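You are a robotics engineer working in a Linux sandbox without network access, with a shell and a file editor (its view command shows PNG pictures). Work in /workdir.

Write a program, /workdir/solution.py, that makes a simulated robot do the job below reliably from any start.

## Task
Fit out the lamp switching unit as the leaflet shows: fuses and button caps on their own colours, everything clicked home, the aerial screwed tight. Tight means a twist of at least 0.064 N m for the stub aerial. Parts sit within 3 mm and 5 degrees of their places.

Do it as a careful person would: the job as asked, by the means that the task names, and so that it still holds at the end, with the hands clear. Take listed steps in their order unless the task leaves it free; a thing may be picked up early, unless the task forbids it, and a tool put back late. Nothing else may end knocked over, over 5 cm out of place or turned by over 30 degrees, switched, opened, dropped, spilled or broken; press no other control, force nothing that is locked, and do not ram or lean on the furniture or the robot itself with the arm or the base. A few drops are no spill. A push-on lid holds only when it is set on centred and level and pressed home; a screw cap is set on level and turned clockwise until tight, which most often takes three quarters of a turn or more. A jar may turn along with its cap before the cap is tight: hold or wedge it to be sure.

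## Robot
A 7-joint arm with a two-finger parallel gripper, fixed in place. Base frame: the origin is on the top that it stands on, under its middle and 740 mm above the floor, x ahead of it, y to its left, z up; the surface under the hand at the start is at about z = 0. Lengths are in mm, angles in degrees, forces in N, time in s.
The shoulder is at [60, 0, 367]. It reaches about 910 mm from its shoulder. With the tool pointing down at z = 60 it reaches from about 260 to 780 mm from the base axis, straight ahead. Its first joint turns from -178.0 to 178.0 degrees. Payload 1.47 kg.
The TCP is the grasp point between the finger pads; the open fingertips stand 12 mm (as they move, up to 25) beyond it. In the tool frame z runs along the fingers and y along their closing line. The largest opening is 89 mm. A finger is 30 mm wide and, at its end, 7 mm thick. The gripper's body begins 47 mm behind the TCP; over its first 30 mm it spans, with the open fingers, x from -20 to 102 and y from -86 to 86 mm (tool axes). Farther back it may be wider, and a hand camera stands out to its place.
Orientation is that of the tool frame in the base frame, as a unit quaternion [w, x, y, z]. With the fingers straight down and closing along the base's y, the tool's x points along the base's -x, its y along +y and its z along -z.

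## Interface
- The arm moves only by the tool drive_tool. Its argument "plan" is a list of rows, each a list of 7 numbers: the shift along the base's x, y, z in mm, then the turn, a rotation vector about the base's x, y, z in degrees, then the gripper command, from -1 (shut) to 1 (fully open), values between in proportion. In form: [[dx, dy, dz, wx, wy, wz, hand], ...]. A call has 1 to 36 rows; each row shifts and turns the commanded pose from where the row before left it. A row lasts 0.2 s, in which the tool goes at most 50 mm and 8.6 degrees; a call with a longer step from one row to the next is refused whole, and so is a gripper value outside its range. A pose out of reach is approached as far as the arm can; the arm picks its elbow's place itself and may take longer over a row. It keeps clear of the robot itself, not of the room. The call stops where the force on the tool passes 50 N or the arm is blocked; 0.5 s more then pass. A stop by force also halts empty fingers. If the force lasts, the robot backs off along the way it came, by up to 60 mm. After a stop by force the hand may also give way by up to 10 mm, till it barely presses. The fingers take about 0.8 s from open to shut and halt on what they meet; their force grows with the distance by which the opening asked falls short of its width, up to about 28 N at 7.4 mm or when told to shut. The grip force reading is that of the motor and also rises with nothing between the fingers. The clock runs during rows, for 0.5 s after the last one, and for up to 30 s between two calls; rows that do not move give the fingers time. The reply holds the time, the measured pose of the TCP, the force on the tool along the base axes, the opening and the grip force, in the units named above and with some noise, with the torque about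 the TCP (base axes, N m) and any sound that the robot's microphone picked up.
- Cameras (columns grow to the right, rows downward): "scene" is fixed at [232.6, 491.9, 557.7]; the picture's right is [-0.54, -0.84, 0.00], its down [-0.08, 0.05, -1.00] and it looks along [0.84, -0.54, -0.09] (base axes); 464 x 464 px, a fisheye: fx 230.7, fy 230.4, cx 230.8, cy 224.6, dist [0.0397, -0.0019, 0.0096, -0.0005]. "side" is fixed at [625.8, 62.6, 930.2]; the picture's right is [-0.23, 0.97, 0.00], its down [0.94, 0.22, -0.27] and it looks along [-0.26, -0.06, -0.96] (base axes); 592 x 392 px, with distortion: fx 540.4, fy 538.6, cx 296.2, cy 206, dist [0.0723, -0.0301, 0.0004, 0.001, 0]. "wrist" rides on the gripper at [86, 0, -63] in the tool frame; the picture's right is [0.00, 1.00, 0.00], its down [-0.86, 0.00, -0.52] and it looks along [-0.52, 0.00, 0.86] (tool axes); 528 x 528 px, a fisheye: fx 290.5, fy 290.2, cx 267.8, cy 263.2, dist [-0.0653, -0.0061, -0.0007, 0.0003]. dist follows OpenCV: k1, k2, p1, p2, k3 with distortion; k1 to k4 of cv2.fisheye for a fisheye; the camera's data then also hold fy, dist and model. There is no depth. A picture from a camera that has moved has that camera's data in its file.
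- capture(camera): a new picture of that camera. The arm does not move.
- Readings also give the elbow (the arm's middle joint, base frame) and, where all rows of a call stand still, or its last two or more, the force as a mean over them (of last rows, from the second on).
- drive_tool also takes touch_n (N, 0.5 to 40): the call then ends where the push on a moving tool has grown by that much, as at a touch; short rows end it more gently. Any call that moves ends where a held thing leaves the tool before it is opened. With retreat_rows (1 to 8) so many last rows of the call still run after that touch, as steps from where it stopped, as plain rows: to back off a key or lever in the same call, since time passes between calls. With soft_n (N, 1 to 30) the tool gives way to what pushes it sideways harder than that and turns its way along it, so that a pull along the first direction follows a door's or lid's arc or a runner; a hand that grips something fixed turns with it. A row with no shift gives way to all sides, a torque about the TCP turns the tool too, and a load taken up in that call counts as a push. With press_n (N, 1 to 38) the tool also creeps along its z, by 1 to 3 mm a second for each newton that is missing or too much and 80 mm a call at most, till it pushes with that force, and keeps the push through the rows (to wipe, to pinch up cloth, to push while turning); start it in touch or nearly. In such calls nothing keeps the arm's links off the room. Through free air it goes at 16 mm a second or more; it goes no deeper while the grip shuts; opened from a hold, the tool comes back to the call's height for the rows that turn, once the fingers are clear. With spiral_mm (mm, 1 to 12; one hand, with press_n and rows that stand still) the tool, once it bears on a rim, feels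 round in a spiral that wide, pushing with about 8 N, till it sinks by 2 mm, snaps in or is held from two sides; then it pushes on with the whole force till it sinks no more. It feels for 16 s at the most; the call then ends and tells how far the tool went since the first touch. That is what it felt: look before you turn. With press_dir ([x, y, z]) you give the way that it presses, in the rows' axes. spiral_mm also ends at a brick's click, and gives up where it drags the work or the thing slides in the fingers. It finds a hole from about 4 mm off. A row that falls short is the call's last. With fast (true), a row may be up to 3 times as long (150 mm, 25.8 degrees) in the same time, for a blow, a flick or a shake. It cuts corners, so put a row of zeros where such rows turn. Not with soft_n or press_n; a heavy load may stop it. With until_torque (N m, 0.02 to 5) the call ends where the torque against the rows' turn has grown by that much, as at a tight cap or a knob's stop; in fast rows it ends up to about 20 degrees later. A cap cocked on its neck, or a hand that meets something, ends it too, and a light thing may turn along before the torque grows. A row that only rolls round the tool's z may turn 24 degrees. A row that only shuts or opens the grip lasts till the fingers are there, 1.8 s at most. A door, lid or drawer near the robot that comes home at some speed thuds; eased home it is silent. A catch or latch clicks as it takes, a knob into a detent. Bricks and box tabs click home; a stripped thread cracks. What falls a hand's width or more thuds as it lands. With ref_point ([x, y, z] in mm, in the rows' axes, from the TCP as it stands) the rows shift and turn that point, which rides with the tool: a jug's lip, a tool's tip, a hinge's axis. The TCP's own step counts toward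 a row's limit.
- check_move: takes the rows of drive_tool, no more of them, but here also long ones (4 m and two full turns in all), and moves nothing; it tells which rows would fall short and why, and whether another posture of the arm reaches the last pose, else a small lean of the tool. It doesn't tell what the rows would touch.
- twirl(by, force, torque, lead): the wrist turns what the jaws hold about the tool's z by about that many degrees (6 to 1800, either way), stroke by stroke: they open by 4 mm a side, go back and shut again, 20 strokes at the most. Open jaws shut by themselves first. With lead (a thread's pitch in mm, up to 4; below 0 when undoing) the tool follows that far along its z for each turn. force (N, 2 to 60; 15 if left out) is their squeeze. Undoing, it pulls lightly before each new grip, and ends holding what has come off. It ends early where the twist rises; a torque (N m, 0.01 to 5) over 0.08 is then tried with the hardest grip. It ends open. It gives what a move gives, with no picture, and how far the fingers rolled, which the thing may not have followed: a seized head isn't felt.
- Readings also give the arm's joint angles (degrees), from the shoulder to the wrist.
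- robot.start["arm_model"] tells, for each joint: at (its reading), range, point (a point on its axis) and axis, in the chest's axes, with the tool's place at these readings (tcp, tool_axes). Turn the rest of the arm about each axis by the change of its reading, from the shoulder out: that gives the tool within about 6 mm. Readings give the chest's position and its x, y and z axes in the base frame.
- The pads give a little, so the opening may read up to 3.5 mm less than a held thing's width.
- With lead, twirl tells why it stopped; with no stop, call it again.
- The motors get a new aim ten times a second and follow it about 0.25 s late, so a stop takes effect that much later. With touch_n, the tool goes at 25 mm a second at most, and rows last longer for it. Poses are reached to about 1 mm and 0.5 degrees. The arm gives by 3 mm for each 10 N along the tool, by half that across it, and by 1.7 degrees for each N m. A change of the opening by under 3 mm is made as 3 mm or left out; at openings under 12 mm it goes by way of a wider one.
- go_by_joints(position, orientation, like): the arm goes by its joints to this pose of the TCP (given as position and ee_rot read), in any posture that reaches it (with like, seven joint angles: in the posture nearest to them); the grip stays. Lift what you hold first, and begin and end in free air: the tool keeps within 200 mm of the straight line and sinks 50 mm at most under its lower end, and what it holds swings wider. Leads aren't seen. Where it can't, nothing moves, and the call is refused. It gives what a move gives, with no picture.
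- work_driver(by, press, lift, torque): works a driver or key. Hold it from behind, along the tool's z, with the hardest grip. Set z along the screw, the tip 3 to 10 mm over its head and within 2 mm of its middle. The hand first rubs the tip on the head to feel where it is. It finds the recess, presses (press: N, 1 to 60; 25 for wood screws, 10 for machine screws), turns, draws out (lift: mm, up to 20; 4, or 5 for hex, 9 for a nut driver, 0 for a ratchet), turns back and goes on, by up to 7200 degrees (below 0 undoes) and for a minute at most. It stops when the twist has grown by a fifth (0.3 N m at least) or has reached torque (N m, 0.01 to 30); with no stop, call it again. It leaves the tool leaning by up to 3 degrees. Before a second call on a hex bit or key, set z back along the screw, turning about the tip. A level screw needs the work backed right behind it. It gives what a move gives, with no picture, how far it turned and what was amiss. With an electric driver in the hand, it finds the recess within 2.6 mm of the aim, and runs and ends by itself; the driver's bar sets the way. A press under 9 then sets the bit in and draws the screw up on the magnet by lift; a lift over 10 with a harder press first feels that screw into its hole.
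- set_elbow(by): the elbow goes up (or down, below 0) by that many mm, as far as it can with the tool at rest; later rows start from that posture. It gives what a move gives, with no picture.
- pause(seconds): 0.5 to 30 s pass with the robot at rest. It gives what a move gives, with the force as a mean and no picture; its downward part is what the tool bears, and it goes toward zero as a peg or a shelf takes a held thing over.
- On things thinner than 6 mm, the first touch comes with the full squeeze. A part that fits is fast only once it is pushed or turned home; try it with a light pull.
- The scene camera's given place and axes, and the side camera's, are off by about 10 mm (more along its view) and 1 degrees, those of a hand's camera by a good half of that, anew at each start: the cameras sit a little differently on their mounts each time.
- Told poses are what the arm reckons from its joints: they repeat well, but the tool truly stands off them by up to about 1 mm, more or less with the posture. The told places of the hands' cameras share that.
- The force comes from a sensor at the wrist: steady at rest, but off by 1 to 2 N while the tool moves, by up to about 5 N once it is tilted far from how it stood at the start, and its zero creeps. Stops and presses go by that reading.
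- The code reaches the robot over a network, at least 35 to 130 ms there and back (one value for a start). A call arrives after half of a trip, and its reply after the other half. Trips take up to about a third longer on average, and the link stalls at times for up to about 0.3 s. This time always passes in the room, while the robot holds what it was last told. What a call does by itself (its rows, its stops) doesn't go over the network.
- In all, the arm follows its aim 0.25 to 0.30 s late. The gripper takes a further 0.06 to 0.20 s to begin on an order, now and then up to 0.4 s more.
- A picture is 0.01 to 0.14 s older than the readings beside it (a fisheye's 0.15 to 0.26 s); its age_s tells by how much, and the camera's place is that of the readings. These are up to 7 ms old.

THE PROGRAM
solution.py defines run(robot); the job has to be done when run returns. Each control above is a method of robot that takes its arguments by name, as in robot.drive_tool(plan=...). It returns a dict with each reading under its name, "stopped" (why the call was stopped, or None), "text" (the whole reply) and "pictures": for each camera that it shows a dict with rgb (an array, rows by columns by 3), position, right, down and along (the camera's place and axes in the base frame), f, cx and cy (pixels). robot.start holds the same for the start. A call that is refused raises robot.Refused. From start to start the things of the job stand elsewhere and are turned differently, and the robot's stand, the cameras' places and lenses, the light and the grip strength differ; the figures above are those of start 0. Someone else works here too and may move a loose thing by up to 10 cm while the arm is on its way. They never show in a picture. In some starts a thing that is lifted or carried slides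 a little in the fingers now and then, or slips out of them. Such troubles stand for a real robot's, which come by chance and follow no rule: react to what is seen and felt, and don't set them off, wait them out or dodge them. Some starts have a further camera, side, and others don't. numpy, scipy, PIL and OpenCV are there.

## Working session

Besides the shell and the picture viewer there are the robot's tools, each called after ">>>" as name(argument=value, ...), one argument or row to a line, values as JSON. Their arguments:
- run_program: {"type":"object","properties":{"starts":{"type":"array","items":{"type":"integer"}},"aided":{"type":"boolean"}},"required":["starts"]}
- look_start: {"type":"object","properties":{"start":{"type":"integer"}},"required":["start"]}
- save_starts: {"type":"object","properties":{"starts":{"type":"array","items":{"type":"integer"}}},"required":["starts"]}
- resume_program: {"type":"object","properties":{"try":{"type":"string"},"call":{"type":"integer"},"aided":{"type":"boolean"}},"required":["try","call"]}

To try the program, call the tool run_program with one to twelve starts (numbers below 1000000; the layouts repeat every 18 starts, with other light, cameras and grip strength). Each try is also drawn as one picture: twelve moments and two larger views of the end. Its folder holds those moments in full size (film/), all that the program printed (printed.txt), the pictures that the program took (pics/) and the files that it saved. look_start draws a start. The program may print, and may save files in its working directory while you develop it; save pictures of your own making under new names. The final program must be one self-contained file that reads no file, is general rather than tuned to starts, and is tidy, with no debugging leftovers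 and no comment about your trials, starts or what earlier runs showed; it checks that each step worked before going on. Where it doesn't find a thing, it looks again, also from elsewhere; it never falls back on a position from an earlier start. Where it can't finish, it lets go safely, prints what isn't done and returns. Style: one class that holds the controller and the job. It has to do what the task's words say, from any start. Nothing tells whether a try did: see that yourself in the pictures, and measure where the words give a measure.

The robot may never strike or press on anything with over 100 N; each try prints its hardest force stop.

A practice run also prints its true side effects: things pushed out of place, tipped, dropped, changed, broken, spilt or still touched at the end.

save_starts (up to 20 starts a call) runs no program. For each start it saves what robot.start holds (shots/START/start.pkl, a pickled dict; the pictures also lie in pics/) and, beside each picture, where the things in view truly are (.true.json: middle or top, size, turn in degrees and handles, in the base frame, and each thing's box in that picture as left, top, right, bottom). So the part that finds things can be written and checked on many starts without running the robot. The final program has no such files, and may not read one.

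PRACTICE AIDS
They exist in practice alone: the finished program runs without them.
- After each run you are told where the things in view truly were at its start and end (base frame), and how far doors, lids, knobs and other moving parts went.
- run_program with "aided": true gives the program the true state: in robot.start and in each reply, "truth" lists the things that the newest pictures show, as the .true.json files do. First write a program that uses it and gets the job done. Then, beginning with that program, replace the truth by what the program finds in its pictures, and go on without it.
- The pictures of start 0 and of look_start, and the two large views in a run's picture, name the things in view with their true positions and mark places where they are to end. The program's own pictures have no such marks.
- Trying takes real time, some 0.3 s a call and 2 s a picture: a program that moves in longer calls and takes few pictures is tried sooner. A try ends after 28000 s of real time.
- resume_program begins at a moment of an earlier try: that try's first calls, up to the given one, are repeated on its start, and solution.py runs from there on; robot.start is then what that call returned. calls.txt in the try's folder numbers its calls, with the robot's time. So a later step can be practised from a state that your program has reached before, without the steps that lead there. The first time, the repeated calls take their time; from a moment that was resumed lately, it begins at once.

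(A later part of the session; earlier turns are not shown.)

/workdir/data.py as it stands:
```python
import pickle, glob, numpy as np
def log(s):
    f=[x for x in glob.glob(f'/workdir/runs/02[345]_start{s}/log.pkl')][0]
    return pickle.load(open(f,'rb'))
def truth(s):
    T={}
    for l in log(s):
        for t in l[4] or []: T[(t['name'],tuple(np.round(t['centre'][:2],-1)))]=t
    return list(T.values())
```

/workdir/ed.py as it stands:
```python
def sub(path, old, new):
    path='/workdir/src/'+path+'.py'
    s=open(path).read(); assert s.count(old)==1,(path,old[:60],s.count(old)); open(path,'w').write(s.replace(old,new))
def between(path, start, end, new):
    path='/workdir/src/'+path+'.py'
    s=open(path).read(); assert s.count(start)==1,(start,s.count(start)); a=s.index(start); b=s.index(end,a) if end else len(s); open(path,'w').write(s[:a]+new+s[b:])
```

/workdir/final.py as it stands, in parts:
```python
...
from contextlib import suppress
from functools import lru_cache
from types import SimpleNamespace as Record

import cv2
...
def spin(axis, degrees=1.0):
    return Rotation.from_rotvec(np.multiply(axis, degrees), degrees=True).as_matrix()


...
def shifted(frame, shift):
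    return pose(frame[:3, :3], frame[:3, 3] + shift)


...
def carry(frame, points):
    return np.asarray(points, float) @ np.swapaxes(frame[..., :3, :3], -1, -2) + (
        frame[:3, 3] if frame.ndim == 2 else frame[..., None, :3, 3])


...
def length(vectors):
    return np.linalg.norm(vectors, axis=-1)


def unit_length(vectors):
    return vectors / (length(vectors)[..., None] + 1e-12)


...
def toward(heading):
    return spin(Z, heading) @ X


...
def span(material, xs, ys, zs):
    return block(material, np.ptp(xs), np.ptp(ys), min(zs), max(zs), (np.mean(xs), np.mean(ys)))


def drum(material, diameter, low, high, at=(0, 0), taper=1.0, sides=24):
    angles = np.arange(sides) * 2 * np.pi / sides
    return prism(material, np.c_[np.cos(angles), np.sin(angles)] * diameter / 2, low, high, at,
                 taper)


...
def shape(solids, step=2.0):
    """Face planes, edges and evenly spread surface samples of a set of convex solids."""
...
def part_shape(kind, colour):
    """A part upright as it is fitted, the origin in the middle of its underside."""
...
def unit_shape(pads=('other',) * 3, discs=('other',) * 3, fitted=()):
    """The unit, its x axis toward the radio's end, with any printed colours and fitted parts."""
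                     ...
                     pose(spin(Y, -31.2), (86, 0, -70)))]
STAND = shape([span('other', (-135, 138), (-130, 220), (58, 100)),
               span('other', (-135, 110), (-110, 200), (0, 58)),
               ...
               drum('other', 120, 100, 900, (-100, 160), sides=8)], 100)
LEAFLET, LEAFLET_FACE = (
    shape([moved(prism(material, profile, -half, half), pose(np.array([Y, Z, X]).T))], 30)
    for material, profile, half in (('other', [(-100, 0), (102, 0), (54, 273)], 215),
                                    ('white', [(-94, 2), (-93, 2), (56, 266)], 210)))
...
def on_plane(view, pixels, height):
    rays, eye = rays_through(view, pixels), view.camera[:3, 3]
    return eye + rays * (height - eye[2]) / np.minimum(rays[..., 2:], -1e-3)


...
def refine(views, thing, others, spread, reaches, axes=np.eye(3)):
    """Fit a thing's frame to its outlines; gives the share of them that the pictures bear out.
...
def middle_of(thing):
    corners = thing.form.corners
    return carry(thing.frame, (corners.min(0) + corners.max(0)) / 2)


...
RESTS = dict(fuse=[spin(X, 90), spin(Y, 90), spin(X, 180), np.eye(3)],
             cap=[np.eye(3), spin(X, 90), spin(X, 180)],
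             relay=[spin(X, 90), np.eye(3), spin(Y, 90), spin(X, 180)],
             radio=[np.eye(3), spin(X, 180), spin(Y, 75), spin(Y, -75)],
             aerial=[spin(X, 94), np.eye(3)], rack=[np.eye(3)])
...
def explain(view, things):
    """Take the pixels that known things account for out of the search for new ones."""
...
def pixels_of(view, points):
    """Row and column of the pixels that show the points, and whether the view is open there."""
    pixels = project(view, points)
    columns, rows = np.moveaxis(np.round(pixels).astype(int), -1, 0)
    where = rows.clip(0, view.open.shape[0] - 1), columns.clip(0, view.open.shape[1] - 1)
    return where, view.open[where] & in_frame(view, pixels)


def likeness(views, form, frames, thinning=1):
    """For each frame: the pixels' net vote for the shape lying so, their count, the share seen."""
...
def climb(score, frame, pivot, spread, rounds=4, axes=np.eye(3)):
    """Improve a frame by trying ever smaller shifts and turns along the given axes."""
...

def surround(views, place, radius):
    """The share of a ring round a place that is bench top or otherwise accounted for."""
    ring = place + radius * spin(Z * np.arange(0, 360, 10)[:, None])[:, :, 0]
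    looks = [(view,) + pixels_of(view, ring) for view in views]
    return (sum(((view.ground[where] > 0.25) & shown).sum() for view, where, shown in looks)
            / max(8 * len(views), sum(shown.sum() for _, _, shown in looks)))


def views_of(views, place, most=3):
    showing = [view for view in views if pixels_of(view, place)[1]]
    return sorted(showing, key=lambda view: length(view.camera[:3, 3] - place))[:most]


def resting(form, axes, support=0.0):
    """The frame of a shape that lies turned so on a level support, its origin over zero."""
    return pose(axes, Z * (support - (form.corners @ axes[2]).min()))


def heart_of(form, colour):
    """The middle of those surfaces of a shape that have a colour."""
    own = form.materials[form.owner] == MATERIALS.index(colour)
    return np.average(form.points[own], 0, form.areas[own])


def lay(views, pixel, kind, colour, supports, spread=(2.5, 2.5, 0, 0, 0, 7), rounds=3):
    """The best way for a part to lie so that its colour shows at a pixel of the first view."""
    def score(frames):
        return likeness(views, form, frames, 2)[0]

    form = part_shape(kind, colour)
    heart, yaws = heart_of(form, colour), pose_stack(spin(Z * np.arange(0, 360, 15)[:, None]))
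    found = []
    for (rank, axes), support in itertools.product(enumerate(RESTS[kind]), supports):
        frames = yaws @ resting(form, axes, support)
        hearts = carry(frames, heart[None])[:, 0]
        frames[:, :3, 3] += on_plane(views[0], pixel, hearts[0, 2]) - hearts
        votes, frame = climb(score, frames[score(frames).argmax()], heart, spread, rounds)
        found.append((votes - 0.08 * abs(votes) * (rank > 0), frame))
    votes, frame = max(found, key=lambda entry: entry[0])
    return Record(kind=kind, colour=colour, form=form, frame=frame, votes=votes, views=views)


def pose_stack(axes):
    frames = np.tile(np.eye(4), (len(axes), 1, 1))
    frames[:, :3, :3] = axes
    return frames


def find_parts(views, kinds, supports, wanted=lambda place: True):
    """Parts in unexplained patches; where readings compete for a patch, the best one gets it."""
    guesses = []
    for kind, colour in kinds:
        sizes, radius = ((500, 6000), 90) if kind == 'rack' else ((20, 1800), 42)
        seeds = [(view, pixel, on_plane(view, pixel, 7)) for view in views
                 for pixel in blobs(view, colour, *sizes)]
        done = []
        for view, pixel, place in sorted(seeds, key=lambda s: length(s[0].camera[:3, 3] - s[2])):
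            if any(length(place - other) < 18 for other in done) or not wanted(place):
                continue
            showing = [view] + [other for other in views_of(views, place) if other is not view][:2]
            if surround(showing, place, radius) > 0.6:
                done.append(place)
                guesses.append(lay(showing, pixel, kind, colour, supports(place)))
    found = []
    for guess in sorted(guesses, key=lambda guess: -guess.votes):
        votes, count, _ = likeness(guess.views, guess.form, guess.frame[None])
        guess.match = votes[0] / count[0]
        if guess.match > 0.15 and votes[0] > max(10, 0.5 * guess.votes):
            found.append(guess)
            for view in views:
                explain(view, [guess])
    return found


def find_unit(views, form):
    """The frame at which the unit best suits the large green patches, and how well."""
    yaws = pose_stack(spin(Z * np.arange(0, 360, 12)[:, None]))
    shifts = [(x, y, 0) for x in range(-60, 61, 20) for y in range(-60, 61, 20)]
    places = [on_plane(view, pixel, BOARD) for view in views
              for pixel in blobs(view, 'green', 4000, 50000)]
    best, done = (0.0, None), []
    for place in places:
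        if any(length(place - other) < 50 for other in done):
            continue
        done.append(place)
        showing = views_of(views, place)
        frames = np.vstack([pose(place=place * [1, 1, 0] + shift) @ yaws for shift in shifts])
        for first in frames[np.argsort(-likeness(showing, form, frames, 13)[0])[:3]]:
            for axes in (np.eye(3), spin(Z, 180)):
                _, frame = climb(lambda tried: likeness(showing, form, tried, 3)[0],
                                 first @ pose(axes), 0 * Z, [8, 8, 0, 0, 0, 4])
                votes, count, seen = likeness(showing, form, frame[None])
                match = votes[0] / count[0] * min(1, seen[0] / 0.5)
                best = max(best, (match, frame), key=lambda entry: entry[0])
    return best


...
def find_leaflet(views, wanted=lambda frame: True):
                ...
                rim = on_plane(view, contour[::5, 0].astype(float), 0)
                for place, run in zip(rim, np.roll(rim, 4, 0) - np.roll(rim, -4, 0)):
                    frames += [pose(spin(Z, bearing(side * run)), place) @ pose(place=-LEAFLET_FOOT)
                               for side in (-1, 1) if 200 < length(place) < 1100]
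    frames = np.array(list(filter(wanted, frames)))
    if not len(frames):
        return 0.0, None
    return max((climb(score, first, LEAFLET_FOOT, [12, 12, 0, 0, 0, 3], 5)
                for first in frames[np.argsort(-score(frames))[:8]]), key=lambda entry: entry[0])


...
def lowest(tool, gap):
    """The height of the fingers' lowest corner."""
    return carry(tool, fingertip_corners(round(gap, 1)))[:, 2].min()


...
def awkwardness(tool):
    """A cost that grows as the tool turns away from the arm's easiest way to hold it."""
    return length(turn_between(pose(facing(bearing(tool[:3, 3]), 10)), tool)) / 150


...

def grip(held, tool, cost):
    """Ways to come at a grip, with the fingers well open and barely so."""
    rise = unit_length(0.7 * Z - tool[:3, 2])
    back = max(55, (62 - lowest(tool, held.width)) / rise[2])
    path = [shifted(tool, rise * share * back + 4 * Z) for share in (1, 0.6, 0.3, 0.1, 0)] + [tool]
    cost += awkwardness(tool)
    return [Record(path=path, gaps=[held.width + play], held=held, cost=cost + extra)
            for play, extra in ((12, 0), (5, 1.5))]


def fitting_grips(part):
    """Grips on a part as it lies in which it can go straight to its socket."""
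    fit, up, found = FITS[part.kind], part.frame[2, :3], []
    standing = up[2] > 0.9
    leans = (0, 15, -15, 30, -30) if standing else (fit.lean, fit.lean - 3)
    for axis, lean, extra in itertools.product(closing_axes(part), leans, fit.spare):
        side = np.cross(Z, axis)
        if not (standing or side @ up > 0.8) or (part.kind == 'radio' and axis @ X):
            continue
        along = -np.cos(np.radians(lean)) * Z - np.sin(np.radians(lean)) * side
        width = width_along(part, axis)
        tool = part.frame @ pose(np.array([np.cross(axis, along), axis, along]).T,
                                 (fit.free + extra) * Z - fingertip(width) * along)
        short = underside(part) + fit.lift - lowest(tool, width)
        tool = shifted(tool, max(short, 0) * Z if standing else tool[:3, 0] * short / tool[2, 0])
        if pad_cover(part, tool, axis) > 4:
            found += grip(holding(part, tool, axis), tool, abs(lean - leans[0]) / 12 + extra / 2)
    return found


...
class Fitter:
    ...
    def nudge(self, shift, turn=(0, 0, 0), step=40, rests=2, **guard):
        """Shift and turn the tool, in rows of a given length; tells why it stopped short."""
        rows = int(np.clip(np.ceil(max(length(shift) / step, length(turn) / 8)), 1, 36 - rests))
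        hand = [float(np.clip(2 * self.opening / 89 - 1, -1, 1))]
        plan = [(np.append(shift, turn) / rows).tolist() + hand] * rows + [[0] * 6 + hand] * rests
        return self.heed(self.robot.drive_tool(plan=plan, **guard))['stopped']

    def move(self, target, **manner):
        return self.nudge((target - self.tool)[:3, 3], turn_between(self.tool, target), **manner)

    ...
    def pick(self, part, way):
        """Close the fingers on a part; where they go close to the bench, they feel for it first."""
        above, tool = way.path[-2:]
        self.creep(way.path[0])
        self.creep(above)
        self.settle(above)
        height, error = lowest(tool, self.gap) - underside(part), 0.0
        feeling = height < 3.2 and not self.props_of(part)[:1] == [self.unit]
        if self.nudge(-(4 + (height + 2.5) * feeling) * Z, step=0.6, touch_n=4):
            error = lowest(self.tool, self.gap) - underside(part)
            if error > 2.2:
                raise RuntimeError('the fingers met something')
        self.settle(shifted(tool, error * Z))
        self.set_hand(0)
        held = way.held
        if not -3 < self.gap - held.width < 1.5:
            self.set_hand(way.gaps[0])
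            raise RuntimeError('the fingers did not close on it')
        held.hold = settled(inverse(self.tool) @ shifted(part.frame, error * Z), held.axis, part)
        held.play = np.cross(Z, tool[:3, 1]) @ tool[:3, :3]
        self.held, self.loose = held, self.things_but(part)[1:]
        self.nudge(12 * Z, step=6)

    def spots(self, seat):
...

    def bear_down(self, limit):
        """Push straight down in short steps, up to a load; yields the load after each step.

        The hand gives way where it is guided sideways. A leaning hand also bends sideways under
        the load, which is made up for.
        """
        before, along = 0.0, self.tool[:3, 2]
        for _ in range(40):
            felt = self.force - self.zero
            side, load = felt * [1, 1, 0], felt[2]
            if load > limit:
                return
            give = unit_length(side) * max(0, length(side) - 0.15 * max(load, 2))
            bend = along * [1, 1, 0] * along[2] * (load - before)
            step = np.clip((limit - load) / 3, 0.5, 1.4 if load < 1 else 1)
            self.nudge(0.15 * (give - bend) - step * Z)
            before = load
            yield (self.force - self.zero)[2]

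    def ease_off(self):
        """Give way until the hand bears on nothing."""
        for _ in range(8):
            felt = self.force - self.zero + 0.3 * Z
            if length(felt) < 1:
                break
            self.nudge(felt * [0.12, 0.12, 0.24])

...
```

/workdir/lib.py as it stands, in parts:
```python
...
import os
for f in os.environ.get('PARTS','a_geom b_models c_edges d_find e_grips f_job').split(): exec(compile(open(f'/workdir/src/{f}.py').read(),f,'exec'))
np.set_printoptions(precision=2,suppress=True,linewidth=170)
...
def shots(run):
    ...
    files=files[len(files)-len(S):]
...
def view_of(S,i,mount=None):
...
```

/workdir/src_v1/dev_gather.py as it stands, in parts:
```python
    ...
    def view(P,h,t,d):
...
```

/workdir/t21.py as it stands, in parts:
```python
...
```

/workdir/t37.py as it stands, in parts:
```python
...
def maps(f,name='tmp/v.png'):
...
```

View /workdir/tmp/v.png

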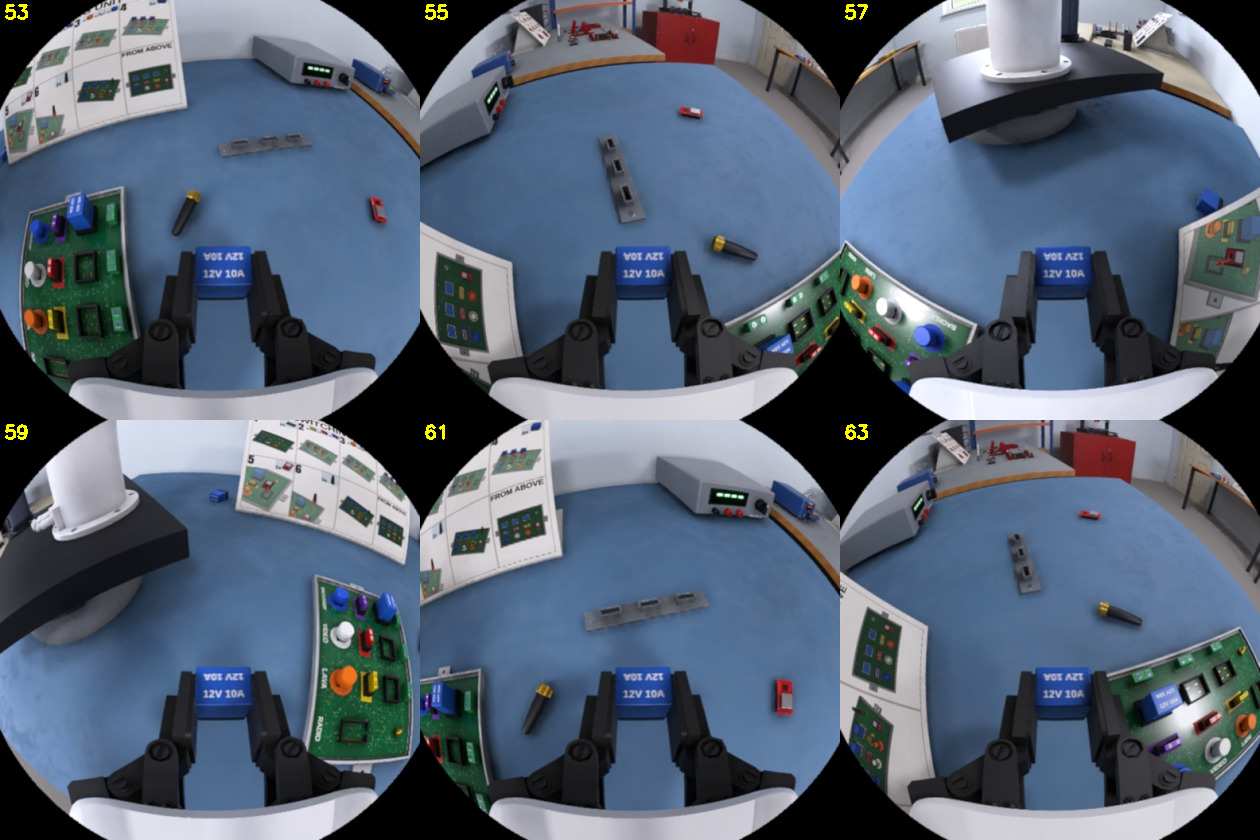

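```bash
cd /workdir
python - <<'E'
from ed import *
between('f_job', "    def bear_down(self, limit):", "    def ease_off", '''    def bear_down(self, limit):
        """Push straight down in short steps, up to a load; yields the load after each step.

        The hand gives way where it is guided sideways. Under load the arm also strays sideways by
        itself, and is then brought back to its line.
        """
        line = self.tool[:3, 3].copy()
        for _ in range(40):
            felt = self.force - self.zero
            side, load = felt * [1, 1, 0], felt[2]
            if load > limit:
                return
            give = unit_length(side) * max(0, length(side) - 0.1 * max(load, 5))
            line += unit_length(give) * max(0, (self.tool[:3, 3] - line) @ unit_length(give))
            back = (line - self.tool[:3, 3]) * [1, 1, 0]
            step = np.clip((limit - load) / 3, 0.5, 1.4 if load < 1 else 1)
            self.nudge(0.15 * give + 0.7 * back - step * Z)
            yield (self.force - self.zero)[2]

''')
between('b_models', "STAND = shape(", "LEAFLET, LEAFLET_FACE", '''STAND = shape([span('other', (-135, 136), (-130, 220), (63, 100)),
               drum('other', 250, 0, 63, sides=20),
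               drum('other', 220, 100, 150, sides=12),
               drum('other', 150, 100, 430, (60, 0), sides=12),
               drum('other', 120, 100, 900, (-100, 160), sides=8)], 100)
''')
between('e_grips', "def grip(held, tool, cost):", "def fitting_grips", '''def grip(held, tool, cost):
    """Ways to come at a grip: with the fingers well open or barely so, steeply or more flatly."""
    found = []
    for play, steepness, extra in ((12, 0.7, 0), (5, 0.7, 1.5), (5, -0.2, 3)):
        rise = unit_length(steepness * Z - tool[:3, 2])
        back = max(55, (62 - lowest(tool, held.width)) / rise[2])
        path = [shifted(tool, rise * share * back + 4 * Z) for share in (1, 0.6, 0.3, 0.1, 0)]
        found.append(Record(path=path + [tool], gaps=[held.width + play], held=held,
                            cost=cost + extra + awkwardness(tool)))
    return found


''')
sub('f_job', "        self.nudge(12 * Z, step=6)\n", "        self.nudge(7 * Z, step=4)\n        self.move(way.path[0], step=15)\n")
between('d_find', "def surround(views", "def views_of", '''def surround(views, place, radius):
    """The share of a ring round a place that is bench top or otherwise accounted for."""
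    ring = place + radius * toward(np.arange(0, 360, 10)[:, None])
    looks = [(view,) + pixels_of(view, ring) for view in views]
    return 1 - (sum(((view.ground[where] < 0.25) & shown).sum() for view, where, shown in looks)
                / max(12, sum(shown.sum() for _, _, shown in looks)))


''')
between('d_find', "def lay(views", "def pose_stack", '''def lay(views, pixel, kind, colour, supports, spread):
    """The ways for a part to lie so that its colour shows at a pixel of the first view.

    There is one for each side that it may rest on, the likeliest first.
    """
    def score(frames):
        return likeness(views, form, frames, 2)[0]

    def best_on(axes, support):
        frames = yaws @ resting(form, axes, support)
        hearts = carry(frames, heart[None])[:, 0]
        frames[:, :3, 3] += on_plane(views[0], pixel, hearts[0, 2]) - hearts
        return climb(score, frames[score(frames).argmax()], heart, spread, 3 + 2 * (max(spread) > 8))

    form = part_shape(kind, colour)
    heart, yaws = heart_of(form, colour), pose_stack(spin(Z * np.arange(0, 360, 15)[:, None]))
    found = []
    for axes in RESTS[kind]:
        votes, frame = max((best_on(axes, support) for support in supports), key=itemgetter(0))
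        found.append(Record(kind=kind, colour=colour, form=form, frame=frame, views=views,
                            votes=votes - 0.08 * abs(votes) * bool(found)))
    return sorted(found, key=lambda part: -part.votes)


''')
sub('a_geom', "from functools import lru_cache\n", "from functools import lru_cache\nfrom operator import itemgetter\n")
sub('d_find', "best = max(best, (match, frame), key=lambda entry: entry[0])", "best = max(best, (match, frame), key=itemgetter(0))")
sub('d_find', "[:8]]), key=lambda entry: entry[0])", "[:8]]), key=itemgetter(0))")
sub('d_find', "        sizes, radius = ((500, 6000), 90) if kind == 'rack' else ((20, 1800), 42)\n", "        sizes, radius, slide = ((500, 6000), 90, 12) if kind == 'rack' else ((20, 1800), 42, 2.5)\n")
sub('d_find', "                guesses.append(lay(showing, pixel, kind, colour, supports(place)))\n", "                guesses += lay(showing, pixel, kind, colour, supports(place),\n                               (slide, slide, 0, 0, 0, 7))[:1]\n")
E
cat > t38.py <<'E'
from lib import *
import time
for run in sys.argv[1:]:
    S=shots(run); n=next(i for i in range(1,20) if S[i]['rises'])-1
    V=[view_of(S,i) for i in range(1,n+1)]; U=Record(form=unit_shape(),frame=S[n+1]['unit'])
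    for v in V: explain(v,[U])
    t=time.time(); R=find_parts(V,[('rack','rack')],lambda p:[0],lambda p:length(p-U.frame[:3,3])>130)
    for r in R:
        a=middle_of(r); s=refine(r.views[:2],r,[],[3,3,.01,.01,.01,8],(4,3,2,2))
        print(run,n,a,middle_of(r),round(r.match,2),round(s,2),round(time.time()-t,1))
E
python t38.py 035_start{4,5,6,9,14,17,43,39,38,48}
```

```text
035_start4 10 [ 590.04 -407.52    6.5 ] [ 587.02 -405.55    6.5 ] 0.59 0.48 0.2
035_start4 10 [ 937.48 -343.26    6.5 ] [ 937.77 -343.32    6.5 ] 0.71 0.02 0.3
035_start5 10 [ 230.38 -655.4     6.5 ] [ 230.04 -652.07    6.5 ] 0.58 0.55 0.3
035_start5 10 [-181.08 -484.19    6.5 ] [-181.69 -485.41    6.5 ] 0.32 0.57 0.3
035_start5 10 [ 515.34 -852.68    6.5 ] [ 515.03 -851.29    6.5 ] 0.67 0.01 0.3
035_start6 10 [ 699.45 -442.88    6.5 ] [ 694.89 -440.74    6.5 ] 0.6 0.38 0.2
035_start9 10 [ 733.91 -407.65    6.5 ] [ 731.48 -405.77    6.5 ] 0.6 0.33 0.1
035_start14 10 [228.65 -25.7    6.5 ] [229.96 -23.83   6.5 ] 0.6 0.53 0.4
035_start14 10 [ 91.7  418.64   6.5 ] [ 92.24 420.85   6.5 ] 0.39 0.51 0.4
035_start17 10 [ 731.42 -335.82    6.5 ] [ 731.07 -336.03    6.5 ] 0.59 0.49 0.2
035_start43 10 [ 695.43 -442.57    6.5 ] [ 694.44 -440.32    6.5 ] 0.56 0.42 0.1
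035_start39 10 [ 626.22 -442.74    6.5 ] [ 625.3  -440.74    6.5 ] 0.63 0.43 0.2
035_start38 10 [ 662.16 -408.81    6.5 ] [ 659.53 -406.61    6.5 ] 0.57 0.52 0.2
035_start48 10 [ 557.26 -443.97    6.5 ] [ 555.73 -442.3     6.5 ] 0.59 0.5 0.1
```

```bash
cd /workdir; python t21.py 035_start6 26 5 50:389,-227,10 51:389,-227,10 53:389,-227,10 54:389,-227,10 56:389,-227,10 65:389,-227,10 66:389,-227,10 69:465,-468,18 71:465,-468,18 72:465,-468,18
```

```text
Traceback (most recent call last):
  File "/workdir/t21.py", line 7, in <module>
    o=np.zeros((2*half*k,2*half*k,3),np.uint8); o[:im.shape[0],:im.shape[1]]=im; cv2.putText(o,n,(4,18),0,.6,(255,255,0),2); ims.append(o)
                                                ~^^^^^^^^^^^^^^^^^^^^^^^^^^^
ValueError: could not broadcast input array from shape (2571,260,3) into shape (260,260,3)
```

View /workdir/tmp/v.png

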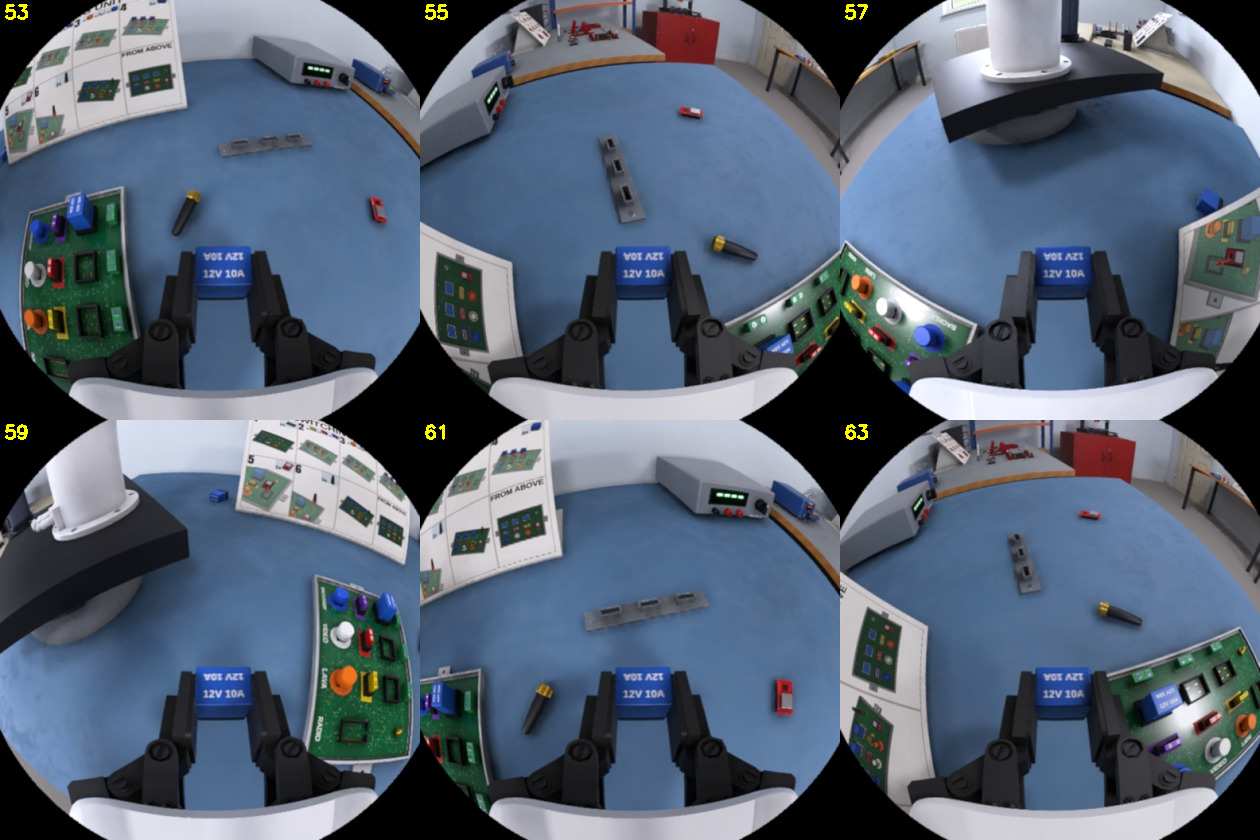

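```bash
cd /workdir && ls && wc -l src/*.py
```

```text
__pycache__
build.sh
data.py
ed.py
final.py
fitlib.py
geo.py
kin.py
lg.sh
lib.py
m1.py
m2.py
m3.py
m4.py
pics
runs
shots
show.py
solution.py
src
src_v1
start0
t1.py
t10.py
t11.py
t12.py
t13.py
t14.py
t15.py
t16.py
t17.py
t18.py
t19.py
t2.py
t20.py
t21.py
t22.py
t23.py
t24.py
t25.py
t26.py
t27.py
t28.py
t29.py
t3.py
t30.py
t31.py
t32.py
t33.py
t34.py
t35.py
t36.py
t37.py
t38.py
t4.py
t5.py
t6.py
t7.py
t8.py
t9.py
tmp
tools.py
x1.py
xlib.py
xlib2.py
   195 src/a_geom.py
   140 src/b_models.py
   182 src/c_edges.py
   330 src/d_find.py
   163 src/dev_arm.py
    39 src/dev_gather.py
    39 src/dev_hops.py
    30 src/dev_hops2.py
    22 src/dev_spiral.py
   124 src/dev_tail.py
   175 src/e_grips.py
   980 src/f_job.py
  2419 total
```

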